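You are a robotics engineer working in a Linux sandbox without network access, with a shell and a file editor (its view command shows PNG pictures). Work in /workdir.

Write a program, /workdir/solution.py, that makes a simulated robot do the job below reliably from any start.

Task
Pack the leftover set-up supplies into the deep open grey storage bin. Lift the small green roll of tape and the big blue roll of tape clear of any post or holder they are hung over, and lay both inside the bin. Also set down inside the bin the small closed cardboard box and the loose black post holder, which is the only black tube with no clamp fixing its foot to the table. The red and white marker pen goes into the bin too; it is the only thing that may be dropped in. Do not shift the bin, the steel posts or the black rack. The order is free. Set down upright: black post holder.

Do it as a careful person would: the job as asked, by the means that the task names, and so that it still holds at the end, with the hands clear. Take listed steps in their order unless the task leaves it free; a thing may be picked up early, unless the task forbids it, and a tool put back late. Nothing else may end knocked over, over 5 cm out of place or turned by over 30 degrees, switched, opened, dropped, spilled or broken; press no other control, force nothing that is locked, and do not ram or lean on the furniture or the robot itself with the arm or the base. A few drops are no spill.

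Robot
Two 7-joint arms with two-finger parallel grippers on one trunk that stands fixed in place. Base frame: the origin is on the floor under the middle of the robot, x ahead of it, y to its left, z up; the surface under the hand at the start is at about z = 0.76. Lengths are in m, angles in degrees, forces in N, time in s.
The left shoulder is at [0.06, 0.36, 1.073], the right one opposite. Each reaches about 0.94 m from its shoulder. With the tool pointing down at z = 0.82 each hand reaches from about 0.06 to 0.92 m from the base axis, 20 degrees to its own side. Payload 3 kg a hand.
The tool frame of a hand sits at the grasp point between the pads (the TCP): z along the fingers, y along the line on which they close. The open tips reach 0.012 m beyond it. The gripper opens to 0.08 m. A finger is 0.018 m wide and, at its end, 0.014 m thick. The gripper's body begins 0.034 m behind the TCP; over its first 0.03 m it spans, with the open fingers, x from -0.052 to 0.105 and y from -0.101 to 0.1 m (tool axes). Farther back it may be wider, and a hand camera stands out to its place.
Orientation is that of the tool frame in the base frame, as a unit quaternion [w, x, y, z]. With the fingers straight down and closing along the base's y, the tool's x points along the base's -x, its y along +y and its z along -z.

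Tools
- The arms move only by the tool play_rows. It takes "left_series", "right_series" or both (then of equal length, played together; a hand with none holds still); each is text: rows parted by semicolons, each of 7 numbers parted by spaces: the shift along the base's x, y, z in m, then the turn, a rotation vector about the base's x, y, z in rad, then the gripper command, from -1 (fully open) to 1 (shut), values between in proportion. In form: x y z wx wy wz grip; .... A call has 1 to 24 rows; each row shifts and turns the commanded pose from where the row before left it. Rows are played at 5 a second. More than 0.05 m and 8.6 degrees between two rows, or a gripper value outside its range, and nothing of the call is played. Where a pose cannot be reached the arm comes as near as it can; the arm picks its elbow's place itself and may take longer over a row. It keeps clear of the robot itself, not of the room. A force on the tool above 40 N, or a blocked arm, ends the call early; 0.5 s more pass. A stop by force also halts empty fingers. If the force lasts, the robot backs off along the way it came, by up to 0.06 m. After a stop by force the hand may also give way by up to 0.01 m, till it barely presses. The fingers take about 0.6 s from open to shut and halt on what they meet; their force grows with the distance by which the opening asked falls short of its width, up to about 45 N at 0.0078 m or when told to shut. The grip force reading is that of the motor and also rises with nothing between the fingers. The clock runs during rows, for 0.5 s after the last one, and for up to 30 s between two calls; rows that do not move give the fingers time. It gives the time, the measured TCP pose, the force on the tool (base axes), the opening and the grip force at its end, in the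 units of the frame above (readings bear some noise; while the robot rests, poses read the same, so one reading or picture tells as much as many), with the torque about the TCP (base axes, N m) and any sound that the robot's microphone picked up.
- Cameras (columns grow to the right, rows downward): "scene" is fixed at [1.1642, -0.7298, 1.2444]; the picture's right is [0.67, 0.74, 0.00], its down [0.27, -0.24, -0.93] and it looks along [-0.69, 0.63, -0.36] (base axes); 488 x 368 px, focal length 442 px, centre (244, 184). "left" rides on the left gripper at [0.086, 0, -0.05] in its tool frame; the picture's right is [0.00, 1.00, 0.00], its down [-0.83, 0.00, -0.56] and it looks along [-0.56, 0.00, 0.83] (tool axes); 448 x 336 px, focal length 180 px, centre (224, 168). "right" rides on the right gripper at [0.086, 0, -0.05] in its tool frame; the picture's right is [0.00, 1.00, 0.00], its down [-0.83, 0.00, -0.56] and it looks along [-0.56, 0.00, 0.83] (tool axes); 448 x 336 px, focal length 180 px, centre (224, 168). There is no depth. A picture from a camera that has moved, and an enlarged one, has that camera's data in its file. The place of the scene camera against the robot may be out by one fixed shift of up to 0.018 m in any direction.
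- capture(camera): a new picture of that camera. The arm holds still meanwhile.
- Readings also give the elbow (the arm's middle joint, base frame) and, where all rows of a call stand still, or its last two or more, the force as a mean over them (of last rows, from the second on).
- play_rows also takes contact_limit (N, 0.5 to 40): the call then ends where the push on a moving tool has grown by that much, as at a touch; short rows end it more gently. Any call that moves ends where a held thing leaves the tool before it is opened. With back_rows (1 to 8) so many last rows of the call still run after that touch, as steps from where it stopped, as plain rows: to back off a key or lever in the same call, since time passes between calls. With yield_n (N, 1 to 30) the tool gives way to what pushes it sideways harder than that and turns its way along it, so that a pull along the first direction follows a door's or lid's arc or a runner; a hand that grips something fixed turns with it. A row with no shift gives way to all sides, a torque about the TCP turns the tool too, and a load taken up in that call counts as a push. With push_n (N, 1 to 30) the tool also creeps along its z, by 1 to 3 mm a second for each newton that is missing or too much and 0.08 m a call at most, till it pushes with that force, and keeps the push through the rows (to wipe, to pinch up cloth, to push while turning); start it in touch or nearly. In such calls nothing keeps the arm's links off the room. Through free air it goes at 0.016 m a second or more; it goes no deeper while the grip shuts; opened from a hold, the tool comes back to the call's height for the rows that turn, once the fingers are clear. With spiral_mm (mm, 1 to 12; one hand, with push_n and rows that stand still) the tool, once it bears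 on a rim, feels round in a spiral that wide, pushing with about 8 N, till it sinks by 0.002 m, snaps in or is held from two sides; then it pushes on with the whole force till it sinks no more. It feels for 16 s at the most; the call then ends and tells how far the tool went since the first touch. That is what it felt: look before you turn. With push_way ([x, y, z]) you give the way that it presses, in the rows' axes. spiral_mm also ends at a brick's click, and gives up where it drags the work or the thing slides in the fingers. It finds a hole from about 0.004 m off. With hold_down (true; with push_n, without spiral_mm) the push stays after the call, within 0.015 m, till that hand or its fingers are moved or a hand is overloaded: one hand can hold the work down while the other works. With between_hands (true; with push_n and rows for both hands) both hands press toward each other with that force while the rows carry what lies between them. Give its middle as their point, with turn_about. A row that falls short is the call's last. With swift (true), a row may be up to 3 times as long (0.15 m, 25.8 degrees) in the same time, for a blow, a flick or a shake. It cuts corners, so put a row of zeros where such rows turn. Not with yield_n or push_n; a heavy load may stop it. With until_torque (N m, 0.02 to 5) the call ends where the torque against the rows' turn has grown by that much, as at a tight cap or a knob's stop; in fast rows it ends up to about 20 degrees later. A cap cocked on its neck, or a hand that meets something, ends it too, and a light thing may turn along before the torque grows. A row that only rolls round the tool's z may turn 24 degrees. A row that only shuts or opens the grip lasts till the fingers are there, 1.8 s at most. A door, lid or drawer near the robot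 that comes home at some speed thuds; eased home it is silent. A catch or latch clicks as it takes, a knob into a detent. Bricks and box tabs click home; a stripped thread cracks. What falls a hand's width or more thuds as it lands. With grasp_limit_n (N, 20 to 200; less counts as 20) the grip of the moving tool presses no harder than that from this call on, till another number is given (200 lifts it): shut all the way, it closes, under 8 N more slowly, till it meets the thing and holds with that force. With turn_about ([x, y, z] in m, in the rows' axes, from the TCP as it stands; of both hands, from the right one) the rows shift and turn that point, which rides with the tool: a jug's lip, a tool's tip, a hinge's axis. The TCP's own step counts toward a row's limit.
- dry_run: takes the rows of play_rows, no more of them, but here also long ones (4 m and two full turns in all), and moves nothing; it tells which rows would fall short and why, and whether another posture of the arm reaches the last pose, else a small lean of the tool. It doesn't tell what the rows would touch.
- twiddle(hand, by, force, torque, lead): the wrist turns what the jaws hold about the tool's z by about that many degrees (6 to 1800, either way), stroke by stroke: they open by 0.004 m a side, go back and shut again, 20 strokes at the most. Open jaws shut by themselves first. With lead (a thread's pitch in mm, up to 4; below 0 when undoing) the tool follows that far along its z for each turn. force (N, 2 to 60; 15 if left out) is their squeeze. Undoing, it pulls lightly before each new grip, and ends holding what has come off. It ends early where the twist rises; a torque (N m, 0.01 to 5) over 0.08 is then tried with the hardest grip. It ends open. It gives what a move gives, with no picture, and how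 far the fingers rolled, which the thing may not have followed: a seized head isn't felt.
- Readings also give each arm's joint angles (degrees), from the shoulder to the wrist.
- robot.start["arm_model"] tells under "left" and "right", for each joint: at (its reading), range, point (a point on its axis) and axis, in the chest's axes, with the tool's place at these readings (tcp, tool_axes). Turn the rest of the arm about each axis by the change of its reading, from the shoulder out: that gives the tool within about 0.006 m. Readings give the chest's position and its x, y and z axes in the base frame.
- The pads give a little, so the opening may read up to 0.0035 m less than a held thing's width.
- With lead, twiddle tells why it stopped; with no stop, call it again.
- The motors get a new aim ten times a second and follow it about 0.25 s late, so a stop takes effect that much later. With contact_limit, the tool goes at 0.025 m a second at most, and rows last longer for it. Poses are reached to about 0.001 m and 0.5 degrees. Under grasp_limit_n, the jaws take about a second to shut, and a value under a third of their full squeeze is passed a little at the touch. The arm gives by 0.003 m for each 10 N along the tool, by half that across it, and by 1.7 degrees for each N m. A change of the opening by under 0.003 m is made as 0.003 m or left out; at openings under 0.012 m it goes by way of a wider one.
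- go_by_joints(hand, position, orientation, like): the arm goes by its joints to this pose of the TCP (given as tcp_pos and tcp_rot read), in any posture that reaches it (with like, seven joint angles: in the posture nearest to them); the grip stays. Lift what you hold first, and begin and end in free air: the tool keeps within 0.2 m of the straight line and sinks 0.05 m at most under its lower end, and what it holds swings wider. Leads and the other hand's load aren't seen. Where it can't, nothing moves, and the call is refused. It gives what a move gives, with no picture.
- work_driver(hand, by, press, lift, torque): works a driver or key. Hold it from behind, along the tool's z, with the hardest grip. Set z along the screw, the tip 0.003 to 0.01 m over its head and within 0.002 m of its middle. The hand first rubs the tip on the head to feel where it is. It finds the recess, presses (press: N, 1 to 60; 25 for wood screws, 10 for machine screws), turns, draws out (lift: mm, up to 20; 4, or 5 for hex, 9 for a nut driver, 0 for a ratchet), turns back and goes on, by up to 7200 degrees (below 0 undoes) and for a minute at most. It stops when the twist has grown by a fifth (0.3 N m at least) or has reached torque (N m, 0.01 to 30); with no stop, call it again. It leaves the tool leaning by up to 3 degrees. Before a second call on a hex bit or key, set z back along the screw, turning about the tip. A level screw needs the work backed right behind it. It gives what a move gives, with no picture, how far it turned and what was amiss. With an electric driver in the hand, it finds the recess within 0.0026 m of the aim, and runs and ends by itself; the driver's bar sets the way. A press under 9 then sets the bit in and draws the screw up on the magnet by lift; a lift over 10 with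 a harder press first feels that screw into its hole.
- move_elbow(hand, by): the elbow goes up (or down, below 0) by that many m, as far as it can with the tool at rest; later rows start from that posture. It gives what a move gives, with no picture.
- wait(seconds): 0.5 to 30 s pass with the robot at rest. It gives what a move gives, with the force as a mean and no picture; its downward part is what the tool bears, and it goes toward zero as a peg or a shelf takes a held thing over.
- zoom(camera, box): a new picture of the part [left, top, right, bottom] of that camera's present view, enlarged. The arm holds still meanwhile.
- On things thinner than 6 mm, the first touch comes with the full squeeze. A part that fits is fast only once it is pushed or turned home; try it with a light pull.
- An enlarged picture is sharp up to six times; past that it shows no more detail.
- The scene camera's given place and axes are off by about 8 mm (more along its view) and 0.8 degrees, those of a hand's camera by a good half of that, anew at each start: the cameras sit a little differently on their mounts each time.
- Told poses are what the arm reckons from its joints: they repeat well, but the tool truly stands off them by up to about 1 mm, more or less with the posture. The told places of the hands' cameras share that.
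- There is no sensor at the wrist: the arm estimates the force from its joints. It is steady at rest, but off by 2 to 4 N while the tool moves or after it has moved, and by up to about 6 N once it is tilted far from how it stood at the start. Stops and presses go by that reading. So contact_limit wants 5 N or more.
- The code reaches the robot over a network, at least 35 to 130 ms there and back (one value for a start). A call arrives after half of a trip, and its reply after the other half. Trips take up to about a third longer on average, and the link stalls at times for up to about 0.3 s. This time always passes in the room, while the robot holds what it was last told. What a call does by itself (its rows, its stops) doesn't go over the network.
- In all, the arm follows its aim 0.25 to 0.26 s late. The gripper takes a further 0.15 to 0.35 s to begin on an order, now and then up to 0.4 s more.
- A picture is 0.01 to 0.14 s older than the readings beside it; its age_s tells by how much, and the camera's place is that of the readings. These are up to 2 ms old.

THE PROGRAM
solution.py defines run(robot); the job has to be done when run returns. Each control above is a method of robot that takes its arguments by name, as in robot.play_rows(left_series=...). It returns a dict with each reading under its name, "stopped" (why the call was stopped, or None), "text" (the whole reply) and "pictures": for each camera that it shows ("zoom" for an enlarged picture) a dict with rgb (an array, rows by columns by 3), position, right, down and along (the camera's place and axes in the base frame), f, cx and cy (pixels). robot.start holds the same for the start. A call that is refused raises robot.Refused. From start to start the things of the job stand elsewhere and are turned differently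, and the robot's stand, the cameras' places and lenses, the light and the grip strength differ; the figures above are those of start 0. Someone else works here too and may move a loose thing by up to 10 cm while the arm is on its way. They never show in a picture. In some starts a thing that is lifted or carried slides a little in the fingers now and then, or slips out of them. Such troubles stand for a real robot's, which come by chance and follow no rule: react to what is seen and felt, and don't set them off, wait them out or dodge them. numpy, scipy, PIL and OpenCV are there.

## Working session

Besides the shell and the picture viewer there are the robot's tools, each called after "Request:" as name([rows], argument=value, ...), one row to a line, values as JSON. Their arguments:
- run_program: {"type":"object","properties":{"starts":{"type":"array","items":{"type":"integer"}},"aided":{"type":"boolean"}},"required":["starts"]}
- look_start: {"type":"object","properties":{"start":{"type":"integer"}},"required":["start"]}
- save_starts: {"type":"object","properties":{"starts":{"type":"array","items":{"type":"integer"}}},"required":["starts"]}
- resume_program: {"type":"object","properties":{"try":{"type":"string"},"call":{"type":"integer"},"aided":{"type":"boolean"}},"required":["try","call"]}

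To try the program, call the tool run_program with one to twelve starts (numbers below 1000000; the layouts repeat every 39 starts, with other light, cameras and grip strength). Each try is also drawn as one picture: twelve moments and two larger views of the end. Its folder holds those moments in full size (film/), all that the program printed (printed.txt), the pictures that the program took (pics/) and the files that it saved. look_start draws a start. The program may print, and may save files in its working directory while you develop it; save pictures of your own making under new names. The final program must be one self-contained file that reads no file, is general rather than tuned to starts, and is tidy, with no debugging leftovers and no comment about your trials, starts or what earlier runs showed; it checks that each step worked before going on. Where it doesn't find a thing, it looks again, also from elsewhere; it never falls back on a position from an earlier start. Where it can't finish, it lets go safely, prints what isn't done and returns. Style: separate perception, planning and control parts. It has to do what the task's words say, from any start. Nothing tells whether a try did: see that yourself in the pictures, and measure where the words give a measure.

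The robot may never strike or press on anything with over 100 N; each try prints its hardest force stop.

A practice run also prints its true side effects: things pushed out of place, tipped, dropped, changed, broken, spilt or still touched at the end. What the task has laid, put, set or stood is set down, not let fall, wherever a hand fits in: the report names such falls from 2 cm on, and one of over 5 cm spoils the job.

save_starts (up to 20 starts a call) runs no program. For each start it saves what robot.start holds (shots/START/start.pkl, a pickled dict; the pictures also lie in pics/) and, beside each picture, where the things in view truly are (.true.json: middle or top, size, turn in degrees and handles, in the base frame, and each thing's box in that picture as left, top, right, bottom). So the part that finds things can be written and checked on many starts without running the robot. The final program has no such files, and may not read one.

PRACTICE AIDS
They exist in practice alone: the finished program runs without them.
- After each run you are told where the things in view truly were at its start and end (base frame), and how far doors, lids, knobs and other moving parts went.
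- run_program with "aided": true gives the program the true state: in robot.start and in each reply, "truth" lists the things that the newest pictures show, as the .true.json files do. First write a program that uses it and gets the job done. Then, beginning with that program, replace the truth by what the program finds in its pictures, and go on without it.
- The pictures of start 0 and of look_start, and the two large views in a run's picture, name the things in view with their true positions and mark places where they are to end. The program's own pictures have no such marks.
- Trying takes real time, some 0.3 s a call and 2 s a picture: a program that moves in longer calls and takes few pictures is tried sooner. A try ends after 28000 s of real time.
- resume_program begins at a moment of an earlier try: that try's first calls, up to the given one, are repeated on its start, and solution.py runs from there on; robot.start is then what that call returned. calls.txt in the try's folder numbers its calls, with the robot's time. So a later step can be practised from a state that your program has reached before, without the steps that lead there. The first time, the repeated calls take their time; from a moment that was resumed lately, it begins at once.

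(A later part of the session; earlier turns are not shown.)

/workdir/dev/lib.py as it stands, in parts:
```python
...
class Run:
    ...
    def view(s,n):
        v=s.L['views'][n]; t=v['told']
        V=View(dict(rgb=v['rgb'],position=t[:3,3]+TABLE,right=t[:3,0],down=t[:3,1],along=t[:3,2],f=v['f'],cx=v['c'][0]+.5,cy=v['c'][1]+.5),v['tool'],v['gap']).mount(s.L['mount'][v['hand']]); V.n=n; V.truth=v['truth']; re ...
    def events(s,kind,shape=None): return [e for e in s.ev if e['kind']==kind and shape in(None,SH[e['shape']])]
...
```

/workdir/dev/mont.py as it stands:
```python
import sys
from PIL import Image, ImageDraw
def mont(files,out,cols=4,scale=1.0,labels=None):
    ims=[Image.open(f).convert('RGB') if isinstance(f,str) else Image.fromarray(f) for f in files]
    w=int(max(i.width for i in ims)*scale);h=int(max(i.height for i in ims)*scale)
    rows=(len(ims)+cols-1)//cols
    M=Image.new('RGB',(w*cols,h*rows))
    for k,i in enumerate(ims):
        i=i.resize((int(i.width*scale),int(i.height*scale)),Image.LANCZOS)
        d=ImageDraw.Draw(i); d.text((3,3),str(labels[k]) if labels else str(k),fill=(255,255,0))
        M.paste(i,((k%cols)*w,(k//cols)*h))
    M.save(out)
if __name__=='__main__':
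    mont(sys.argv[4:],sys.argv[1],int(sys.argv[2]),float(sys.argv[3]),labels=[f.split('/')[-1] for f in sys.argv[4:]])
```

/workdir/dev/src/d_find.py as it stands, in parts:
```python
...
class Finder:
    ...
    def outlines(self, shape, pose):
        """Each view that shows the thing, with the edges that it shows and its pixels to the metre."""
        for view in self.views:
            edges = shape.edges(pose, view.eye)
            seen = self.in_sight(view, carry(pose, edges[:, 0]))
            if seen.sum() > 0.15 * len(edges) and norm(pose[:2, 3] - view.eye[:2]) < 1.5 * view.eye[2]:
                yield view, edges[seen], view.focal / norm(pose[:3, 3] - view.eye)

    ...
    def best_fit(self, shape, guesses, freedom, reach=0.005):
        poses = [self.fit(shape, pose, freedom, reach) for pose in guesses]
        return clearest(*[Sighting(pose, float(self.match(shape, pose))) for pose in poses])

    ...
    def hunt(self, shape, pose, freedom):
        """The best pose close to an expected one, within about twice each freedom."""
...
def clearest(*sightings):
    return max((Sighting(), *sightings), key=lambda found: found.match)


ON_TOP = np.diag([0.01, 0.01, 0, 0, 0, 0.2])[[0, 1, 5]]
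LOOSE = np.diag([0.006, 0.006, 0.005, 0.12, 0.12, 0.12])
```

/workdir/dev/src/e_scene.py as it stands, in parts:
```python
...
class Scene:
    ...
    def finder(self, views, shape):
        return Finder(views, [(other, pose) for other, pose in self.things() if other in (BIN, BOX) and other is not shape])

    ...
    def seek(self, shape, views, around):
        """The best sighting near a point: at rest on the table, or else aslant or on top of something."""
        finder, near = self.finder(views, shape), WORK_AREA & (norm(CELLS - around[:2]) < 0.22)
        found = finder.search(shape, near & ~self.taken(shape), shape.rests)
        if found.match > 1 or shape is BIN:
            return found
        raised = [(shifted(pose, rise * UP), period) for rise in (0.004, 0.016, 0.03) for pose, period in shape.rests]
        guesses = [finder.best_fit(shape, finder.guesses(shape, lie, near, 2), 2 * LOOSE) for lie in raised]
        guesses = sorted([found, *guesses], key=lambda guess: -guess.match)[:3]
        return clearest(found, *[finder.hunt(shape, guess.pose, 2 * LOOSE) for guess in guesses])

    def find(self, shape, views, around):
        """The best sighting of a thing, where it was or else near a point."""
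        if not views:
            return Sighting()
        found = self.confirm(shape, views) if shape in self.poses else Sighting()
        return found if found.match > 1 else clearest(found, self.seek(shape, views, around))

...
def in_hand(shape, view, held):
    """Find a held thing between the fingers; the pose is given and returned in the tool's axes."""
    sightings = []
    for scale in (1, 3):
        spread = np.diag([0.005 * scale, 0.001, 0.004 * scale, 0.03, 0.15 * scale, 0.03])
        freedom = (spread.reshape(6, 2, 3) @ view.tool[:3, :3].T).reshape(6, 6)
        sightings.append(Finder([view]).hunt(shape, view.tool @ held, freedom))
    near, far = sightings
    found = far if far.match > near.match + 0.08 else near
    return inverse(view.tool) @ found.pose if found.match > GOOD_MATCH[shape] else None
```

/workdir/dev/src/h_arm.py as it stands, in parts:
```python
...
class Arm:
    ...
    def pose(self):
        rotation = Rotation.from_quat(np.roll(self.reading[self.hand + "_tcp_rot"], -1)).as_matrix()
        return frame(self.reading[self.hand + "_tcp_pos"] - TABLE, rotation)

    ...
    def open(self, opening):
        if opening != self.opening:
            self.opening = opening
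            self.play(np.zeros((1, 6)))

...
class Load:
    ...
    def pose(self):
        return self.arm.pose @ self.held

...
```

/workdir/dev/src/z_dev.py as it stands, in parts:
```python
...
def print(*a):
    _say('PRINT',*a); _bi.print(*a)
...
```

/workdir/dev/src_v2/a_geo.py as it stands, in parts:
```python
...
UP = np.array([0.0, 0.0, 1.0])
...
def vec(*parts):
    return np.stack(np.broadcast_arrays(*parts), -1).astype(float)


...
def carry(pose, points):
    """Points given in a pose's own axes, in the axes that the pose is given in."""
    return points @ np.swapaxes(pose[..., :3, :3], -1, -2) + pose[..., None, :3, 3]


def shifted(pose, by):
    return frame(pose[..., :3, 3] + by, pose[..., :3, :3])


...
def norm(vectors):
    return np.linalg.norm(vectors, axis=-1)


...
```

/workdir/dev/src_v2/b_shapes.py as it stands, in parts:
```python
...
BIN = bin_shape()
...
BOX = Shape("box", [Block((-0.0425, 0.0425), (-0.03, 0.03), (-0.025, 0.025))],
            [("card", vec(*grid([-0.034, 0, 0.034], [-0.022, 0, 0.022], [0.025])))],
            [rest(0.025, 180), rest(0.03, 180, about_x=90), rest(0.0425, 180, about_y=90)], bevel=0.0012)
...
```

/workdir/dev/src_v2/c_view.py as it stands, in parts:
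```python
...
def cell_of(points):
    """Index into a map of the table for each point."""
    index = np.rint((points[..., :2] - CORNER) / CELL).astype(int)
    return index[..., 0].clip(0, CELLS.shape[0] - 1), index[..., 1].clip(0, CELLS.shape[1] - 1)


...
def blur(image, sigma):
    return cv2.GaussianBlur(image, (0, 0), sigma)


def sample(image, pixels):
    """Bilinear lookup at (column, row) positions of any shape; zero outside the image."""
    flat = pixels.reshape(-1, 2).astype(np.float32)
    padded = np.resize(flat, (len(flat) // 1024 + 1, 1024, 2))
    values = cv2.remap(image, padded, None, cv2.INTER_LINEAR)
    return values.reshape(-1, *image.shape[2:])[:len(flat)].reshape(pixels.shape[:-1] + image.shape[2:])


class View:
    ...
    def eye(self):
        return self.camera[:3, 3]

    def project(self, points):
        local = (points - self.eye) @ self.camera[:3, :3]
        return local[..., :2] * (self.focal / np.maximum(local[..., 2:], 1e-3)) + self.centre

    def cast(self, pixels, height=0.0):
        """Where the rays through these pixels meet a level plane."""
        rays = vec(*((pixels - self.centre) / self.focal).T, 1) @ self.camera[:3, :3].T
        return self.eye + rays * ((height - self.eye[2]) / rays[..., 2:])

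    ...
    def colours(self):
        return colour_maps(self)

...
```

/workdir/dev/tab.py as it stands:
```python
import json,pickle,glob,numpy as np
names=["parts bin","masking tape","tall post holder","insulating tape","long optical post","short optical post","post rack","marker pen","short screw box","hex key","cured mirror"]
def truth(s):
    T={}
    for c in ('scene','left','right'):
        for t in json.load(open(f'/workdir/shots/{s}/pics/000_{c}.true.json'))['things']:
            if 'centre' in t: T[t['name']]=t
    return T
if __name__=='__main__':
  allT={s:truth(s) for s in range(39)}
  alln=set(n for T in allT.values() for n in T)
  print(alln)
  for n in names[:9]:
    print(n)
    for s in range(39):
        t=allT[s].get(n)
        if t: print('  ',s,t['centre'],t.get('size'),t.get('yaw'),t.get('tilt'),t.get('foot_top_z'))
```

```bash
cd /workdir/dev; cat src/z_dev.py; cat lib.py; cat sumr.py; ls; ls /workdir; ls /workdir/tries* | tail -40
```

```text
# ---- dev logging ----
import pickle as _pk, time as _tm, traceback as _tb, builtins as _bi
_NAMES={'parts bin':BIN,'masking tape':BLUE,'insulating tape':GREEN,'short screw box':BOX,'tall post holder':HOLDER,'marker pen':MARKER}
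_LOG=[]; _TRUE={}; _LINES=[]; _VIEWS=[]; _NOW=[0,0]
def _say(*a):
    _LINES.append('[%3d %3.0fs %3.0fc] '%(_NOW[1],_NOW[0],_tm.process_time())+' '.join(str(x) for x in a))
def print(*a):
    _say('PRINT',*a); _bi.print(*a)
class _Spy:
    def __init__(s,r): s.r=r; s.start=r.start; s.Refused=r.Refused
    def __getattr__(s,n):
        def call(**k):
            _NOW[1]+=1
            try: o=getattr(s.r,n)(**k)
            except s.Refused as e: _say('REFUSED',n,e); raise
            _NOW[0]=o.get('time_s',_NOW[0])
            for t in o.get('truth') or []:
                if 'centre' in t and t['name'] in _NAMES: _TRUE[_NAMES[t['name']].name]=t
            if o.get('stopped'): _say('STOP',n,o['stopped'][:110],o.get('left_force' if 'left_series' in k or k.get('hand')=='left' else 'right_force'))
            for w in ('leant','thud','sound'):
                if w in o.get('text',''): i=o['text'].index(w); _say('TEXT',o['text'][max(0,i-20):i+60].replace('\n',' '),o.get('right_joint angles'))
            return o
        return call
def _r(x,n=1): return np.round(np.asarray(x,float),n).tolist()
def _err(shape,pose):
    t=_TRUE.get(shape.name)
    if t is None: return ''
    c=carry(pose,np.array([[0.0055,0,0] if shape is HOLDER else [0,0,0.0625] if shape is BIN else [0,0,0]]))[0]+TABLE
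    y=wrap(heading(pose[:3,2 if shape is MARKER else 0])-t['yaw']-90*(shape is HOLDER),180 if shape is BOX else 360)
    return 'err %s %s tilt %.0f/%s'%(_r((c-t['centre'])*1000),'' if shape in(BLUE,GREEN) else 'yaw %.1f'%y,90-slant(pose[:3,2]) if shape is MARKER else slant(pose[:3,2]),t['tilt'])
def _wrap(owner,name,after):
    f=owner[name] if isinstance(owner,dict) else getattr(owner,name)
    def g(*a,**k):
        o=f(*a,**k); after(o,*a,**k); return o
    owner.__setitem__(name,g) if isinstance(owner,dict) else setattr(owner,name,g)
def _view(v,arm,reply=None):
    v.n=len(_VIEWS); _VIEWS.append(dict(hand=arm.hand,rgb=v.rgb.astype(np.uint8),told=v.told,f=v.focal,c=v.centre,tool=v.tool,gap=v.gap,truth=dict(_TRUE),call=_NOW[1]))
_wrap(Arm,'view',_view)
def _ev(kind,shape,views,**k): _LOG.append(dict(kind=kind,shape=shape.name,views=[v.n for v in views],poses={s.name:p for s,p in _JOB[0].scene.poses.items()},**k))
_wrap(Finder,'search',lambda o,f,s,*a:_say('   search',s.name,'%.2f'%o.match,_r(o.pose[:3,3],3),_err(s,o.pose)))
_wrap(Scene,'seek',lambda o,sc,s,views,around:(_say('   SEEK',s.name,[v.n for v in views],'%.2f'%o.match,_r(o.pose[:3,3],3),_err(s,o.pose)),_ev('seek',s,views,found=o.pose,match=o.match,around=around)))
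_wrap(Scene,'confirm',lambda o,sc,s,views:(_say('   confirm',s.name,[v.n for v in views],'%.2f'%o.match,_err(s,o.pose)),_ev('confirm',s,views,found=o.pose,match=o.match)))
_M=[0,0]
_wrap(Finder,'hunt',lambda o,*a:_M.__setitem__(slice(0,2),[o.match,_M[0]]))
_wrap(Scene,'settle',lambda o,sc,s,views,*a:(_say('SETTLED',s.name,[v.n for v in views],'%.2f'%_M[0],_r((inverse(sc.poses[BIN])@sc.poses[s])[:3,3],3),_err(s,sc.poses[s]),'doubts',[d.name for d in sc.doubts]),_ev('settled',s,views)))
_G=globals()
def _ih(o,s,v,held):
    if o is None: _say('   in_hand',s.name,v.n,'NONE %.2f/%.2f'%(_M[1],_M[0]),'gap',v.gap)
    else: _say('   in_hand',s.name,v.n,'%.2f/%.2f'%(_M[1],_M[0]),'moved',_r((o-held)[:3,3]*1000),_r(np.degrees(twist_to(o,held)[3:]),0),'gap',v.gap,_err(s,v.tool@o))
    _ev('in_hand',s,[v],held=held,found=o,match=_M[0])
_wrap(_G,'in_hand',_ih)
_wrap(Planner,'pick',lambda o,p,s:(_say('PICK',s.name,o.hand,'%.1f'%o.cost,'cramped' if o.cramped else '',*(() if o.hand is None else (_r(o.tool[:3,3],3),_r(angles_of(o.tool),0)))),_ev('pick',s,[],clutter=p.scene.clutter.heights().astype(np.float16))))
_wrap(Planner,'drag',lambda o,p,s:_say('DRAG',s.name,o.hand,'%.1f'%o.cost,*(() if o.hand is None else (_r(o.tool[:3,3],3),_r(angles_of(o.tool),0),_r(o.shift,3)))))
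_sd=Job.set_down
def _set_down(job,load,choose):
    def ch(P):
        o=choose(P); B=inverse(job.scene.poses[BIN])
        _say('PLACE',load.shape.name,'%.1f'%o.cost,*(() if o.tool is None else ('tool',_r((B@o.tool)[:3,3],3),_r(angles_of(B@o.tool),0),'rest',_r((B@o.rest)[:3,3],3),'fall %.0f'%(1000*(o.tool@load.held-o.rest)[2,3]))))
        _ev('place',load.shape,[],held=load.held,tool=load.arm.pose,gap=load.arm.gap,hand=load.arm.hand,place=o.tool)
        return o
    return _sd(job,load,ch)
Job.set_down=_set_down
def _feel(o,arm,goal,*a):
    if not o: _say('   TOUCH off',_r((arm.pose-goal)[:3,3]*1000),'F',arm.reading[arm.hand+'_force'],'gap',arm.gap)
_wrap(Arm,'feel',_feel)
_wrap(Arm,'shut',lambda o,arm,f:_say('   shut',arm.gap,arm.reading[arm.hand+'_gripper_force']))
_JOB=[]
def run(robot):
    _JOB.append(Job(_Spy(robot)))
    try: _JOB[0].run()
    except Exception: _say(_tb.format_exc()); _bi.print('CRASH',_tb.format_exc()[-400:])
    _say('end')
    open('log.txt','w').write('\n'.join(_LINES)+'\n')
    _pk.dump(dict(views=_VIEWS,events=_LOG,mount={h:a.mounting for h,a in _JOB[0].arms.items()},start={k:v for k,v in robot.start.items() if k not in('pictures','truth')}),open('log.pkl','wb'))
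import sys,pickle,glob,time,os
sys.path.insert(0,'/workdir/dev')
for f in sorted(glob.glob('/workdir/dev/src/[a-i]_*.py')): exec(compile(open(f).read(),f,'exec'))
from mont import mont
def survey(d,cal=True):
    L,T=pickle.load(open(d+'/log.pkl','rb')); V={h:[View(p,t,g) for hh,p,g,t in L if hh==h] for h in SIDE}
    if cal:
        cf=d+'/cal.pkl'
        if not os.path.exists(cf): pickle.dump({h:calibrate(V[h]) for h in V},open(cf,'wb'))
        c=pickle.load(open(cf,'rb'))
        for h in V:
            for v in V[h]: v.mount(c[h])
    return V,T
SURV=[d for d in sorted(glob.glob('/workdir/runs/01[13]_*')) if os.path.exists(d+'/log.pkl')]
NAMES={'parts bin':BIN,'masking tape':BLUE,'insulating tape':GREEN,'short screw box':BOX,'tall post holder':HOLDER,'marker pen':MARKER}
def tpose(n,t):
    c=np.array(t['centre'])-TABLE; y=t['yaw']; s=NAMES[n]
    if s is BIN: return frame((*c[:2],0),turned(y))
    if s is HOLDER: return frame(c-turned(y+90)@[0.0055,0,0],turned(y+90))
    if s is MARKER: return frame(c,turned(y,0,90))
    if s is GREEN: return frame(c,turned(0,-t['tilt']))
    return frame(c,turned(y))
AREA=(CELLS[...,0]>0.38)&(CELLS[...,0]<0.92)&(abs(CELLS[...,1])<0.68)
def perr(s,p,tp):
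    d=(p-tp)[:3,3]*1000; ax=2 if s in(MARKER,GREEN,BLUE) else 0
    a=wrap(heading(p[:3,ax])-heading(tp[:3,ax]),180 if s is BOX else 360) if s not in(GREEN,BLUE) else np.degrees(np.arccos(min(1,abs(p[:3,2]@tp[:3,2]))))
    return np.r_[d,a]
def draw(v,items,sc=1.0,gam=0.7):
    im=cv2.resize((255*(v.rgb/255)**gam).astype(np.uint8),None,fx=sc,fy=sc,interpolation=cv2.INTER_CUBIC)
    for k,(s,p) in enumerate(items):
        for u in v.project(carry(p,s.edges(p,v.eye)[:,0])):
            if abs(u).max()<3000: cv2.circle(im,tuple(np.int32((u+.5)*sc)),0 if sc<1.3 else 1,[(255,255,0),(255,0,255),(0,255,0),(255,0,0),(0,255,255),(255,128,0)][k%6],-1)
    return im

def hmap(H,x0=0.3,x1=1.0,y0=-0.75,y1=0.75,top=0.2):
    i0,j0=cell_of(np.array([x0,y0])); i1,j1=cell_of(np.array([x1,y1]))
    im=cv2.applyColorMap(np.uint8(np.clip(H[i0:i1,j0:j1]/top,0,1)*255),cv2.COLORMAP_TURBO)[...,::-1].copy(); im[H[i0:i1,j0:j1]==0]=0
    return im[::-1,::-1].copy()
SH={s.name:s for s in (*NAMES.values(),POST)}
class Run:
    def __init__(s,d):
        d=d if d.startswith('/') else glob.glob('/workdir/runs/'+d)[-1]
        s.d=d; s.L=pickle.load(open(d+'/log.pkl','rb')); s.ev=s.L['events']; s.K={h:Kinematics(s.L['start'],h) for h in SIDE}
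    def view(s,n):
        v=s.L['views'][n]; t=v['told']
        V=View(dict(rgb=v['rgb'],position=t[:3,3]+TABLE,right=t[:3,0],down=t[:3,1],along=t[:3,2],f=v['f'],cx=v['c'][0]+.5,cy=v['c'][1]+.5),v['tool'],v['gap']).mount(s.L['mount'][v['hand']]); V.n=n; V.truth=v['truth']; return V
    def events(s,kind,shape=None): return [e for e in s.ev if e['kind']==kind and shape in(None,SH[e['shape']])]
    def scene(s,e):
        S=Scene(); S.poses={SH[k]:p for k,p in e['poses'].items()}
        c=[x for x in s.ev[:[id(x) for x in s.ev].index(id(e))+1] if 'clutter' in x]
        S.clutter.known=c[-1]['clutter'].astype(np.float32) if c else np.zeros(CELLS.shape[:2],np.float32); return S
def crop(v,items,c,half,sc=3):
    im=draw(v,items,sc); x,y=np.int32((v.project(c[None])[0]+.5)*sc); h=int(half*sc); im=np.pad(im,((h,h),(h,h),(0,0))); x,y=np.clip(x,0,im.shape[1]-2*h),np.clip(y,0,im.shape[0]-2*h); return im[y:y+2*h,x:x+2*h]
import sys,glob,re
for d in sorted(glob.glob('/workdir/runs/%s_*'%sys.argv[1]),key=lambda d:int(d.split('start')[-1])%39):
    try: L=open(d+'/log.txt').read().splitlines()
    except OSError: print(d,'no log'); continue
    n=int(d.split('start')[-1]); print('==',n,'layout',n%39,L[-1])
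    for l in L:
        m=re.search(r'moved \[(.*?)\] \[(.*?)\]',l)
        big=m and (max(abs(float(x)) for x in m[1].split(','))>3.5 or max(abs(float(x)) for x in m[2].split(','))>6 and 'tape' not in l)
        fall=re.search(r'PLACE (?!marker).* fall (\d+)',l)
        if re.search('PRINT|STOP|TEXT|SEEK|DRAG|NONE|REFUSED|Trace|Error|TOUCH|PLACE.* inf|PICK.*None',l) and not re.search(r'TOUCH off \[-?[01]\.\d, -?[01]\.\d, [0-4]\.\d\]',l) or big or fall and int(fall[1])>29 or re.search(r"SETTLED.*doubts \[.+\]",l): print('  ',l[:170])
arm0.py
base.py
build.sh
cal0.py
cal1.py
cal10.pkl
e1.py
e2.py
e3.py
e4.py
e5.py
g1.py
g2.py
g3.py
geo.py
k1.py
k2.py
k3.py
k4.py
k5.py
k6.py
l1.py
lib.py
m1.py
m2.py
mont.py
p1.py
q1.py
q2.py
q3.py
q3a.txt
q3b.txt
q4.py
r1.py
r2.py
r3.py
r4.py
r5.py
r6.py
src
src_v1
src_v2
sumr.py
t1.py
t2.py
t3.py
t4.py
tab.py
v
z_slip.py
z_stress.py
__pycache__
dev
pics
runs
shots
solution.py
start0ls: cannot access '/workdir/tries*': No such file or directory
```

```bash
cd /workdir/dev; cat q3.py; cat t1.py
```

```text
from lib import *
from tab import truth
R=Run('014_start10'); H0=R.events('pick')[-1]['clutter'].astype(np.float32); b0=np.array([0.62,0.183])
for s in map(int,sys.argv[1:]) if len(sys.argv)>1 else range(39):
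    T=truth(s); st=pickle.load(open(f'/workdir/shots/{s}/start.pkl','rb')); K={h:Kinematics(st,h) for h in SIDE}
    S=Scene(); S.poses={NAMES[n]:tpose(n,t) for n,t in T.items() if n in NAMES}; S.note_post()
    b=S.poses[BLUE][:2,3]; K['right'].set_table_edge(b[0]-0.16); S.clutter.edge=b[0]-0.16
    S.clutter.known=ndimage.shift(H0,np.rint((b-b0)/CELL),order=0,mode='nearest')
    P=Planner(S,K); B=inverse(S.poses[BIN]); o='%2d'%s; t0=time.time()
    for sh in SUPPLIES:
        if sh not in S.poses: o+=' | ?'; continue
        pk=P.pick(sh)
        if pk.hand is None: o+=' | NOGRIP'; S.poses.pop(sh); continue
        pl=P.placing(pk.hand,sh,S.poses[sh],pk.tool,pk.width).in_bin()
        if pl.tool is None: o+=' | %s NOPLACE'%pk.hand[0]; S.poses.pop(sh); continue
        fall=(pl.tool@inverse(pk.tool)@S.poses[sh]-pl.rest)[2,3]
        o+=' | %s%s %4.1f+%4.1f %3.0f,%3.0f f%2.0f'%(pk.hand[0],'k' if pk.width==0.039 else ' ',pk.cost-pl.cost,pl.cost,*((B@pl.rest)[:2,3]*1000),fall*1000)
        S.poses[sh]=pl.rest
    print(o,'%.0fs'%(time.time()-t0),flush=True)
from lib import *
from tab import truth
for s in range(39):
    T=truth(s); o='%2d'%s
    for n in ('masking tape','insulating tape','short screw box','marker pen','parts bin'):
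        t=T.get(n)
        o+=' | '+('     ?     ' if t is None else '%.2f %5.2f'%tuple(t['centre'][:2])+(' %4.0f'%t['yaw'] if n in('parts bin','short screw box') else ''))
    print(o)
```

```bash
cd /workdir/runs; for s in "green" "post holder" "blue" "box" "marker"; do echo "== $s confirm single"; grep -h "confirm $s.* \[[0-9]*\] " 01[5-7]_*/log.txt | sed -E 's/.*\] ([-0-9.]+) err.*/\1/' | sort -n | tr '\n' ' '; echo; echo "== $s inhand"; grep -h "in_hand $s" 01[5-7]_*/log.txt | grep -oE '[0-9.]+/[0-9.]+ (moved|gap)' | cut -d' ' -f1 | sort -n | tr '\n' ' '; echo; done; grep -v "   search" 017_start93/log.txt | cut -c1-165 | sed -n 1,200p
```

```text
== green confirm single
0.58 0.59 0.59 0.60 0.60 0.67 0.92 0.93 0.94 0.94 0.94 0.95 0.96 0.96 0.96 0.97 0.97 0.98 0.99 1.00 1.00 1.05 1.06 1.08 1.12 1.13 1.15 1.16 1.16 1.17 1.18 1.19 1.20 1.21 1.23 1.24 1.24 1.25 1.29 1.30 
== green inhand
1.15/1.15 1.15/1.16 1.17/1.17 1.18/1.18 1.19/1.19 1.20/1.19 1.20/1.19 1.20/1.20 1.20/1.20 1.20/1.21 1.21/1.21 1.21/1.21 1.22/1.21 1.22/1.22 1.23/1.20 1.25/1.25 1.26/1.26 1.26/1.26 1.27/1.22 1.27/1.27 1.28/1.27 1.28/1.28 1.29/1.28 1.29/1.29 1.30/1.29 1.31/1.31 
== post holder confirm single
0.87 0.88 0.89 0.91 0.91 0.92 0.93 0.94 0.95 1.00 1.01 1.01 1.02 1.03 1.03 1.04 1.04 1.05 1.08 1.09 1.10 1.10 1.10 1.11 1.12 1.12 1.13 1.13 1.13 1.13 1.13 1.14 1.14 1.14 1.14 1.14 1.15 1.16 1.16 1.16 1.17 1.19 1.22 1.22 1.24 
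== post holder inhand
0.91/0.93 0.96/0.98 0.97/0.95 0.99/0.95 1.00/1.00 1.01/1.00 1.02/1.02 1.04/0.99 1.05/1.02 1.06/1.05 1.06/1.06 1.07/1.08 1.08/1.08 1.09/1.10 1.10/1.09 1.10/1.10 1.10/1.10 1.12/1.12 1.13/1.13 1.13/1.13 1.14/1.13 1.14/1.14 1.15/1.15 1.16/1.15 1.17/1.17 1.19/1.18 1.22/1.22 
== blue confirm single
0.05 0.06 0.21 0.75 0.93 1.02 1.36 1.36 1.37 1.37 1.38 1.38 1.38 1.38 1.38 1.39 1.39 1.39 1.39 1.39 1.39 1.39 1.39 1.39 1.39 1.39 1.40 1.40 1.40 1.40 1.40 1.40 1.40 1.40 1.41 1.41 1.41 1.41 1.41 1.41 1.42 1.42 1.42 1.42 1.42 1.42 
== blue inhand
1.20/1.33 1.31/1.31 1.32/1.33 1.33/1.33 1.34/1.34 1.34/1.34 1.35/1.35 1.35/1.35 1.35/1.35 1.35/1.35 1.36/1.35 1.36/1.35 1.36/1.36 1.36/1.36 1.37/1.36 1.37/1.36 1.37/1.37 1.38/1.38 1.38/1.38 1.38/1.38 1.39/1.39 1.40/1.40 1.41/1.40 1.42/1.41 
== box confirm single
0.73 0.87 0.88 0.91 0.93 0.98 1.00 1.01 1.04 1.07 1.08 1.09 1.09 1.09 1.09 1.09 1.10 1.10 1.12 1.12 1.12 1.13 1.13 1.13 1.14 1.14 1.15 1.16 1.17 1.17 1.17 1.18 1.18 1.19 1.20 1.20 
== box inhand
0.57/0.58 0.76/0.78 0.78/0.78 0.85/0.86 0.87/0.87 0.87/0.88 0.88/0.89 0.96/0.94 0.97/0.93 0.97/0.96 0.99/0.98 1.01/1.01 1.01/1.02 1.05/1.02 1.05/1.05 1.09/1.09 1.10/1.08 1.10/1.10 1.10/1.13 1.13/1.12 1.13/1.12 1.13/1.13 1.15/1.14 1.15/1.14 
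== marker confirm single
0.00 0.00 0.00 0.00 0.00 0.00 0.00 0.00 0.00 0.00 0.00 0.00 0.00 0.30 1.01 1.07 1.07 1.08 1.08 1.09 1.09 1.12 1.12 1.12 1.12 1.13 1.13 1.13 1.14 1.14 1.15 1.15 1.15 1.16 1.17 1.18 1.18 1.18 1.18 1.19 1.19 1.19 1.19 1.20 1.20 1.20 1.20 1.20 1.20 1.20 1.20 1.20 1.20 1.21 1.21 
== marker inhand
0.83/0.78 0.87/0.86 0.93/0.96 0.95/0.93 0.95/0.96 0.96/0.95 0.97/0.96 0.97/0.97 0.98/0.98 0.99/0.96 1.00/1.00 1.01/1.03 1.04/1.05 1.04/1.05 1.04/1.05 1.05/1.04 1.06/1.06 1.06/1.06 1.07/1.02 1.08/1.06 1.08/1.08 1.09/1.10 1.10/1.11 1.11/1.05 1.11/1.11 1.12/1.12 
[ 50  94s  38c]    confirm bin [13, 14, 15] 1.37 err [0.3, 0.1, 0.5] yaw -0.5 tilt 0/0
[ 62 114s  39c]    confirm green tape [16, 17, 18] 1.16 err [-0.5, -0.8, -0.6]  tilt 21/21
[ 62 114s  40c] PICK green tape left 19.0 cramped [0.71, 0.238, 0.033] [88.0, 37.0, 0.0]
[ 68 131s  41c]    confirm green tape [19] 1.18 err [-0.8, -1.0, -0.7]  tilt 20/21
[ 70 133s  41c]    confirm green tape [20] 0.94 err [-0.6, -1.1, -0.2]  tilt 21/21
[ 72 137s  41c]    shut 0.0611 33.9
[ 78 146s  42c]    in_hand green tape 21 1.20/1.20 moved [0.3, 0.7, 0.6] [-0.0, -2.0, -0.0] gap 0.0611 err [-0.4, -0.6, -1.1]  tilt 19/21
[ 78 146s  42c] PLACE green tape 7.4 tool [0.011, 0.031, 0.051] [-165.0, 11.0, -22.0] rest [0.009, 0.034, 0.013] fall 28
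[ 84 154s  43c]    in_hand green tape 22 1.23/1.20 moved [-1.4, -0.0, 0.6] [0.0, -2.0, 2.0] gap 0.0611 err [1.3, -0.7, -1.8]  tilt 24/23
[ 98 178s  45c]    confirm bin [23, 24, 25] 1.39 err [0.1, 1.6, -0.5] yaw -0.5 tilt 0/0
[ 98 178s  45c] SETTLED green tape [23, 24, 25] 1.28 [0.006, 0.033, 0.013] err [-0.3, -0.1, 0.5]  tilt 0/0 doubts []
[107 191s  48c]    confirm post holder [26, 27, 28] 1.13 err [0.1, -1.5, 0.0] yaw -7.9 tilt 0/0
[107 191s  49c] PICK post holder right 1.0  [0.567, 0.048, 0.061] [82.0, 12.0, -0.0]
[117 209s  50c]    confirm post holder [29] 1.12 err [0.0, -0.4, 0.0] yaw -9.0 tilt 0/0
[119 212s  51c]    confirm post holder [30] 1.16 err [0.1, 0.2, 0.0] yaw -7.9 tilt 0/0
[121 217s  51c]    shut 0.0389 34.1
[123 220s  51c] STOP play_rows stopped in row 12 (right hand): the held thing left the tool; the commanded pose is now the measured one [0.1, 1.5, -0.2]
[123 220s  51c]    TOUCH off [-0.6, -0.5, -22.1] F [0.1, 1.5, -0.2] gap 0.0
[123 220s  51c] PRINT post holder: stopped in row 12 (right hand): the held thing left the tool; the commanded pose is now the measured one
[135 239s  69c]    SEEK post holder [31, 32, 33] 0.94 [0.54, 0.155, 0.013] err [-0.5, 0.7, 0.9] yaw 178.0 tilt 86/93
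[143 268s  70c]    confirm post holder [34, 35, 36] 1.02 err [-0.1, 1.2, 0.9] yaw 178.7 tilt 86/93
[143 268s  70c] PICK post holder None inf cramped
[151 281s  71c]    confirm blue tape [37, 38, 39] 1.48 err [-0.3, 0.0, 0.5]  tilt 0/0
[151 281s  81c] PICK blue tape left 2.2  [0.536, 0.066, 0.024] [45.0, 14.0, 0.0]
[161 312s  82c]    confirm blue tape [40] 1.41 err [-0.4, -1.1, 0.5]  tilt 0/0
[163 314s  82c]    confirm blue tape [41] 1.40 err [-0.9, -1.1, 0.5]  tilt 0/0
[165 317s  82c]    shut 0.016 33.5
[167 322s  82c] STOP play_rows stopped in row 16 (left hand): the held thing left the tool; the commanded pose is now the measured one [-0.5, -0.7, 0.2]
[167 322s  82c]    TOUCH off [0.3, -0.3, 1.1] F [-0.5, -0.7, 0.2] gap 0.0
[167 322s  82c] PRINT blue tape: stopped in row 16 (left hand): the held thing left the tool; the commanded pose is now the measured one
[179 340s  84c]    SEEK blue tape [42, 43, 44] 1.25 [0.535, 0.067, 0.012] err [-0.4, -1.1, -11.5]  tilt 0/13
[179 340s  95c] PICK blue tape left 2.1  [0.58, 0.055, 0.024] [-105.0, 14.0, 0.0]
[185 365s  95c]    confirm blue tape [45] 0.75 err [0.5, 0.5, -11.5]  tilt 0/13
[185 365s  95c] PRINT blue tape: it is no longer where it was
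[197 383s  96c]    confirm blue tape [46, 47, 48] 1.25 err [1.3, -2.6, -11.5]  tilt 0/13
[197 383s 106c] PICK blue tape right 2.2  [0.503, 0.099, 0.024] [45.0, 14.0, 0.0]
[207 411s 107c]    confirm blue tape [49] 1.02 err [1.1, -1.7, -11.5]  tilt 0/13
[209 413s 107c]    confirm blue tape [50] 0.93 err [2.9, -2.6, -11.5]  tilt 0/13
[211 416s 107c]    shut 0.0164 33.7
[217 425s 108c]    in_hand blue tape 51 1.20/1.33 moved [5.2, 0.3, -14.2] [0.0, -8.0, -1.0] gap 0.0164 err [-0.3, 0.1, -0.3]  tilt 8/7
[217 425s 108c] PLACE blue tape 6.9 tool [0.009, -0.012, 0.055] [-175.0, 15.0, 13.0] rest [0.006, 0.033, 0.016] fall 32
[222 432s 109c]    in_hand blue tape 52 1.37/1.36 moved [0.0, -0.3, 0.2] [-0.0, 1.0, 1.0] gap 0.0164 err [-0.3, -0.0, -0.0]  tilt 14/14
[237 458s 113c]    confirm bin [53, 54, 55] 1.36 err [0.2, 2.4, 0.5] yaw -0.6 tilt 0/0
[237 458s 113c]    confirm green tape [53, 54, 55] 1.22 err [0.3, 0.3, 3.1]  tilt 1/0
[237 458s 113c] SETTLED blue tape [53, 54, 55] 1.45 [0.0, 0.028, 0.017] err [-0.2, 0.6, 0.9]  tilt 0/0 doubts []
[246 474s 114c]    confirm box [56, 57, 58] 1.32 err [-0.1, 0.5, 0.0] yaw -0.4 tilt 0/0
[246 474s 119c] PICK box right 2.3  [0.476, -0.534, 0.044] [-79.0, 14.0, 0.0]
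[251 488s 119c]    confirm box [59] 1.15 err [0.6, 0.6, 0.0] yaw 0.2 tilt 0/0
[253 490s 119c]    confirm box [60] 0.87 err [-0.0, 0.4, 0.0] yaw -0.4 tilt 0/0
[255 493s 119c]    shut 0.059 20.7
[261 503s 119c]    in_hand box 61 0.76/0.78 moved [-0.9, -0.6, 0.2] [0.0, 1.0, -0.0] gap 0.059 err [-0.5, -0.3, -0.7] yaw -0.2 tilt 1/0
[261 503s 120c] PLACE box 1.7 tool [0.026, -0.056, 0.058] [-167.0, 17.0, 14.0] rest [0.016, -0.063, 0.029] fall 9
[266 510s 120c]    in_hand box 62 0.87/0.87 moved [-1.6, -0.1, 2.2] [-0.0, -2.0, -0.0] gap 0.059 err [0.9, 0.9, -2.7] yaw -0.1 tilt 15/15
[282 537s 122c]    confirm bin [63, 64, 65] 1.29 err [0.3, 2.6, 0.5] yaw -0.6 tilt 0/0
[282 537s 123c]    confirm green tape [63, 64, 65] 1.31 err [0.3, 0.6, 2.4]  tilt 2/0
[282 537s 123c]    confirm blue tape [63, 64, 65] 1.44 err [-0.0, 0.9, 0.9]  tilt 1/0
[282 537s 123c] SETTLED box [63, 64, 65] 1.25 [0.017, -0.066, 0.03] err [1.1, 1.2, 0.6] yaw -0.2 tilt 2/0 doubts []
[293 556s 124c]    confirm marker pen [66, 67, 68] 1.13 err [-1.8, -0.6, -0.2] yaw -0.8 tilt 0/0
[293 556s 126c] PICK marker pen left 4.1  [0.475, 0.383, 0.015] [70.0, 12.0, 0.0]
[300 574s 127c]    confirm marker pen [69] 1.12 err [-2.2, -0.0, -0.2] yaw -0.4 tilt 0/0
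[302 577s 127c]    confirm marker pen [70] 1.18 err [-2.1, -0.3, -0.2] yaw -0.4 tilt 0/0
[304 580s 127c]    shut 0.0158 34.5
[310 589s 128c]    in_hand marker pen 71 1.08/1.06 moved [-0.3, 0.6, 0.9] [1.0, 1.0, -0.0] gap 0.0158 err [-2.5, -0.6, -0.8] yaw 0.5 tilt 1/0
[310 589s 128c] PLACE marker pen 3.0 tool [0.0, 0.038, 0.098] [77.0, 11.0, 0.0] rest [0.0, 0.038, 0.04] fall 52
[316 599s 128c]    in_hand marker pen 72 0.95/0.96 moved [-2.8, -0.1, 3.0] [-0.0, 2.0, -0.0] gap 0.0158 err [1.5, -1.0, -1.6] yaw 0.6 tilt 1/0
[331 624s 131c]    confirm bin [73, 74, 75] 1.35 err [0.2, 2.0, 0.5] yaw -0.5 tilt 0/0
[331 624s 131c]    confirm green tape [73, 74, 75] 0.59 err [0.2, 0.0, 3.4]  tilt 3/0
[331 624s 131c]    confirm blue tape [73, 74, 75] 1.09 err [-0.2, 0.1, 1.2]  tilt 1/0
[331 624s 132c]    confirm box [73, 74, 75] 1.29 err [0.9, -0.2, 0.6] yaw 0.0 tilt 1/0
[331 624s 132c] SETTLED marker pen [73, 74, 75] 1.19 [0.003, 0.031, 0.038] err [1.1, 0.2, 0.3] yaw -0.3 tilt 0/0 doubts []
[344 647s 132c]    confirm post holder [76, 77, 78] 0.99 err [-0.9, 0.9, 0.9] yaw 178.3 tilt 86/93
[344 647s 150c]    SEEK post holder [76, 77, 78] 0.99 [0.538, 0.159, 0.014] err [-1.0, 1.3, 1.4] yaw 177.9 tilt 85/93
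[344 647s 150c] PICK post holder left 25.3  [0.536, 0.164, 0.02] [-69.0, 42.0, 0.0]
[354 686s 150c]    confirm post holder [79] 1.01 err [-0.8, -0.2, 1.4] yaw 178.3 tilt 85/93
[356 688s 151c]    confirm post holder [80] 0.88 err [-0.6, -0.9, 1.4] yaw 177.4 tilt 85/93
[358 691s 151c]    shut 0.0246 34.3
[360 694s 151c] STOP play_rows stopped in row 8 (left hand): the held thing left the tool; the commanded pose is now the measured one [-1.4, -1.0, 0.5]
[360 694s 151c]    TOUCH off [0.7, -0.2, -41.1] F [-1.4, -1.0, 0.5] gap 0.0
[360 694s 151c] PRINT post holder: stopped in row 8 (left hand): the held thing left the tool; the commanded pose is now the measured one
[376 719s 169c]    SEEK post holder [81, 82, 83] 1.01 [0.539, 0.165, 0.015] err [-0.7, 1.4, 2.5] yaw 178.1 tilt 83/93
[376 719s 169c] PICK post holder left 25.3  [0.538, 0.171, 0.021] [-74.0, 42.0, 0.0]
[386 758s 170c]    confirm post holder [84] 0.87 err [-0.5, -1.3, 2.5] yaw 178.0 tilt 83/93
[388 760s 170c]    confirm post holder [85] 0.93 err [-1.0, 0.9, 2.5] yaw 177.8 tilt 83/93
[390 764s 170c]    shut 0.0246 33.5
[392 767s 170c] STOP play_rows stopped in row 8 (left hand): the held thing left the tool; the commanded pose is now the measured one [-1.3, -1.4, -1.0]
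[392 767s 170c]    TOUCH off [0.3, -0.1, -40.5] F [-1.3, -1.4, -1.0] gap 0.0
[392 767s 170c] PRINT post holder: stopped in row 8 (left hand): the held thing left the tool; the commanded pose is now the measured one
[408 793s 175c]    SEEK post holder [86, 87, 88] 1.00 [0.532, 0.156, 0.014] err [1.3, 1.8, -2.8] yaw -94.4 tilt 87/93
[408 793s 176c] PICK post holder left 25.3  [0.53, 0.161, 0.02] [-66.0, 42.0, 0.0]
[418 820s 176c]    confirm post holder [89] 1.01 err [1.1, 0.7, -2.8] yaw -93.9 tilt 87/93
[420 823s 177c]    confirm post holder [90] 0.95 err [1.3, 0.7, -2.8] yaw -92.9 tilt 87/93
[422 826s 177c]    shut 0.0246 34.3
[428 835s 177c]    in_hand post holder 91 0.99/0.95 moved [-4.0, -0.4, 0.5] [-1.0, -7.0, -0.0] gap 0.0246 err [1.8, -1.5, -5.6] yaw -92.8 tilt 86/93
[428 835s 177c] PLACE post holder inf
[428 835s 177c] PRINT post holder: it cannot be set down there as it is held
[429 837s 177c] PLACE post holder inf
[429 837s 177c] PRINT post holder: it cannot be set down there as it is held
[448 874s 193c]    SEEK post holder [92, 93, 94] 0.98 [0.533, 0.155, 0.014] err [1.7, 1.4, -2.8] yaw -93.9 tilt 87/93
[448 874s 193c] PICK post holder left 25.3  [0.53, 0.161, 0.02] [-66.0, 42.0, 0.0]
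[458 909s 194c]    confirm post holder [95] 1.03 err [1.2, 0.1, -2.8] yaw -93.6 tilt 87/93
[460 912s 194c]    confirm post holder [96] 0.94 err [1.4, -0.7, -2.8] yaw -93.4 tilt 87/93
[462 915s 194c]    shut 0.0246 33.7
[468 924s 195c]    in_hand post holder 97 0.96/0.98 moved [-1.2, -0.8, -0.4] [-1.0, -3.0, -1.0] gap 0.0246 err [0.8, 0.5, -3.0] yaw -92.7 tilt 90/92
[468 924s 195c] PLACE post holder inf
[468 924s 195c] PRINT post holder: it cannot be set down there as it is held
[469 926s 195c] PLACE post holder inf
[469 926s 195c] PRINT post holder: it cannot be set down there as it is held
[488 961s 212c]    SEEK post holder [98, 99, 100] 0.98 [0.533, 0.156, 0.014] err [0.9, 1.8, -2.8] yaw -93.8 tilt 87/92
[488 961s 212c] PICK post holder left 25.3  [0.531, 0.161, 0.02] [-67.0, 42.0, 0.0]
[498 998s 213c]    confirm post holder [101] 1.03 err [0.8, 0.4, -2.8] yaw -93.1 tilt 87/92
[500 1001s 213c]    confirm post holder [102] 0.89 err [0.7, 0.1, -2.8] yaw -92.7 tilt 87/92
[502 1004s 213c]    shut 0.0248 33.9
[508 1014s 214c]    in_hand post holder 103 0.91/0.93 moved [-2.6, -0.8, 1.6] [-1.0, -1.0, -0.0] gap 0.0246 err [1.0, 0.3, -5.8] yaw -93.2 tilt 88/92
[508 1014s 214c] PLACE post holder inf
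[508 1014s 214c] PRINT post holder: it cannot be set down there as it is held
[509 1016s 214c] PLACE post holder inf
[509 1016s 214c] PRINT post holder: it cannot be set down there as it is held
[528 1051s 230c]    SEEK post holder [104, 105, 106] 0.97 [0.533, 0.155, 0.014] err [1.9, 1.2, -2.8] yaw -95.1 tilt 87/92
[528 1051s 231c] PICK post holder left 25.3  [0.531, 0.161, 0.02] [-70.0, 42.0, 0.0]
[538 1089s 231c]    confirm post holder [107] 1.02 err [1.6, -0.0, -2.8] yaw -94.1 tilt 87/92
[540 1092s 232c]    confirm post holder [108] 0.91 err [1.4, -0.2, -2.8] yaw -92.6 tilt 87/92
[542 1095s 232c]    shut 0.0246 33.9
[548 1104s 233c]    in_hand post holder 109 1.01/1.00 moved [-2.0, -1.1, 2.1] [-1.0, -2.0, 0.0] gap 0.0246 err [0.8, -0.2, -5.4] yaw -92.8 tilt 89/92
[548 1104s 233c] PLACE post holder inf
[548 1104s 233c] PRINT post holder: it cannot be set down there as it is held
[549 1106s 233c] PLACE post holder inf
[549 1106s 233c] PRINT post holder: it cannot be set down there as it is held
[552 1118s 233c] STOP play_rows stopped in row 21 (left hand): the force on the tool changed by as much as was asked; the commanded pose now l [-0.2, -1.5, 1.4]
[552 1118s 233c]    TOUCH off [0.1, 0.0, 0.2] F [-0.2, -1.5, 1.4] gap 0.0246
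[558 1129s 233c] PRINT Not done: post holder
[558 1129s 233c] end
```

```bash
cd /workdir/dev; cp -r src src_v3; python - <<'E'
import re
def sub(f,a,b,n=1):
    s=open(f).read(); assert s.count(a)>=1,(f,a); open(f,'w').write(s.replace(a,b,n))
D='src/d_find.py'; E='src/e_scene.py'
sub(D,"norm(pose[:2, 3] - view.eye[:2]) < 1.5 * view.eye[2]:","norm(pose[:2, 3] - view.eye[:2]) < 1.5 * max(view.eye[2], 0.1):")
sub(D,'''ON_TOP = np.diag''','''def preferred(plain, other):
    """The plainer of two sightings, unless the other one matches clearly better."""
    return other if other.match > plain.match + 0.07 else plain


ON_TOP = np.diag''')
sub(E,'''        if found.match > 1 or shape is BIN:
            return found
        raised = [(shifted(pose, rise * UP), period) for rise in (0.004, 0.016, 0.03) for pose, period in shape.rests]
        guesses = [finder.best_fit(shape, finder.guesses(shape, lie, near, 2), 2 * LOOSE) for lie in raised]
        guesses = sorted([found, *guesses], key=lambda guess: -guess.match)[:3]
        return clearest(found, *[finder.hunt(shape, guess.pose, 2 * LOOSE) for guess in guesses])
''','''        if shape is BIN:
            return found
        raised = [(shifted(pose, rise * UP), period) for rise in (0.004, 0.016, 0.03) for pose, period in shape.rests]
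        guesses = [finder.best_fit(shape, finder.guesses(shape, lie, near, 2), 2 * LOOSE) for lie in raised if found.match < 1]
        guesses = sorted([found, *guesses], key=lambda guess: -guess.match)[:3]
        return preferred(found, clearest(*[finder.hunt(shape, guess.pose, 2 * LOOSE) for guess in guesses]))
''')
sub(E,"else clearest(found, self.seek(shape, views, around))","else preferred(found, self.seek(shape, views, around))")
sub(E,'''    near, far = sightings
    found = far if far.match > near.match + 0.08 else near
''','''    found = preferred(*sightings)
''')
E
cat > m3.py <<'E'
from lib import *
# shade of box top in hand, and edge-only matches
for d in sorted(glob.glob('/workdir/runs/017_*')):
    R=Run(d)
    for e in R.events('in_hand',BOX):
        v=R.view(e['views'][0]); p=v.tool@(e['found'] if e['found'] is not None else e['held'])
        light=blur(v.log,.7).mean(2); rows,cols=np.indices(light.shape)
        bare=v.bare[cell_of(v.cast(vec(cols.ravel(),rows.ravel())))].reshape(light.shape)
        ref=np.median(light[bare]) if bare.any() else np.percentile(light,70)
        px=v.project(carry(p,BOX.paint[0][1])); ok=sample(v.unmasked,px)>.99
        print(d[-8:],'%.2f'%e['match'],bare.any(),np.round(ref-sample(light,px)[ok],2),np.round(sample(v.colours['solid'],px)[ok],1))
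E
python m3.py; python - <<'E'
import sys; sys.path.insert(0,'/workdir/dev')
from lib import *
R=Run('017_start93'); K=R.K['left']; print(K.length,K.offset,K.upper,K.fore,K.model['range'])
E
```

```text
start102 1.12 True [0.32 0.39 0.47 0.8  0.64 0.72 0.98 1.08] [1. 1. 1. 1. 1. 1. 1. 1.]
start102 1.14 True [0.39 0.41 0.36 0.83 0.88 0.68 0.81 0.77] [1. 1. 1. 1. 1. 1. 1. 1.]
start103 1.14 True [0.65 0.74 0.64 0.98 0.93 0.76 0.8 ] [1. 1. 1. 1. 1. 1. 1.]
start103 0.94 True [1.17 0.8  0.7  1.06 1.09 1.12 0.61] [1. 1. 1. 1. 1. 1. 1.]
start105 1.05 True [0.68 0.68 0.68 1.02 1.02 0.95 1.13 1.23 0.89] [1. 1. 1. 1. 1. 1. 1. 1. 1.]
start105 0.93 True [0.34 0.49 0.41 0.72 0.85 0.81 1.2  1.26 1.31] [1. 1. 1. 1. 1. 1. 1. 1. 1.]
start109 1.01 True [0.61 0.68 0.69 1.01 0.92 0.4  1.06 1.02] [1. 1. 1. 1. 1. 1. 1. 1.]
start109 0.89 True [0.87 0.88 0.86 1.09 1.44 1.22 1.42 1.45] [1. 1. 1. 1. 1. 1. 1. 1.]
start111 0.88 True [0.64 0.76 0.79 0.87 0.99 1.11 1.64 1.78 1.79] [1. 1. 1. 1. 1. 1. 1. 1. 1.]
start111 0.58 True [1.08 1.03 0.89 1.23 1.23 1.18] [1. 1. 1. 1. 1. 1.]
start116 1.12 True [0.49 0.46 0.28 0.86 0.87 0.84] [1. 1. 1. 1. 1. 1.]
start116 1.02 True [0.52 0.59 0.65 0.87 0.93 0.94] [1. 1. 1. 1. 1. 1.]
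_start78 1.08 True [0.87 0.85 0.94 0.8  0.73 0.48 0.51 0.46] [1. 1. 1. 1. 1. 1. 1. 1.]
_start78 1.13 True [0.79 0.77 0.47 0.47 0.41 0.2  0.19 0.19] [1. 1. 1. 1. 1. 1. 1. 1.]
_start79 0.78 True [1.18 0.88 1.23 1.35 1.45] [1. 1. 1. 1. 1.]
_start79 0.86 True [1.05 1.32 1.43 1.07 1.02] [1. 1. 1. 1. 1.]
_start82 1.13 True [ 0.74  0.69  0.84 -0.02  0.69  0.82  0.65] [1. 1. 1. 1. 1. 1. 1.]
_start82 0.96 True [0.52 1.14 1.21 1.22 0.94 0.97 0.96] [1. 1. 1. 1. 1. 1. 1.]
_start86 1.10 True [0.58 0.56 0.45 1.02 0.77 0.84 1.02 0.85 0.72] [1. 1. 1. 1. 1. 1. 1. 1. 1.]
_start86 1.09 True [0.52 0.55 0.63 0.66 0.8  0.98 0.9  0.89 0.97] [1. 1. 1. 1. 1. 1. 1. 1. 1.]
_start93 0.78 True [1.09 1.27 1.14 1.35 1.55 1.15 1.52] [1. 1. 1. 1. 1. 1. 1.]
_start93 0.87 True [0.83 1.19 1.4  1.84 1.75 1.73 1.05 1.01 1.1 ] [1. 1. 1. 1. 1. 1. 1. 1. 1.]
_start98 1.02 True [0.47 0.49 0.48 0.59 0.62 0.66] [1. 1. 1. 1. 1. 1.]
_start98 0.98 True [0.34 0.36 0.38 0.58 0.62 0.62] [1. 1. 1. 1. 1. 1.]
0.20700611000000008 0.0880352226251964 0.3265778926994294 0.39272080413443844 [[-164.  164.]
 [ -99.   99.]
 [-164.  164.]
 [   6.  174.]
 [-164.  164.]
 [ -33.  179.]
 [-209.  119.]]
```

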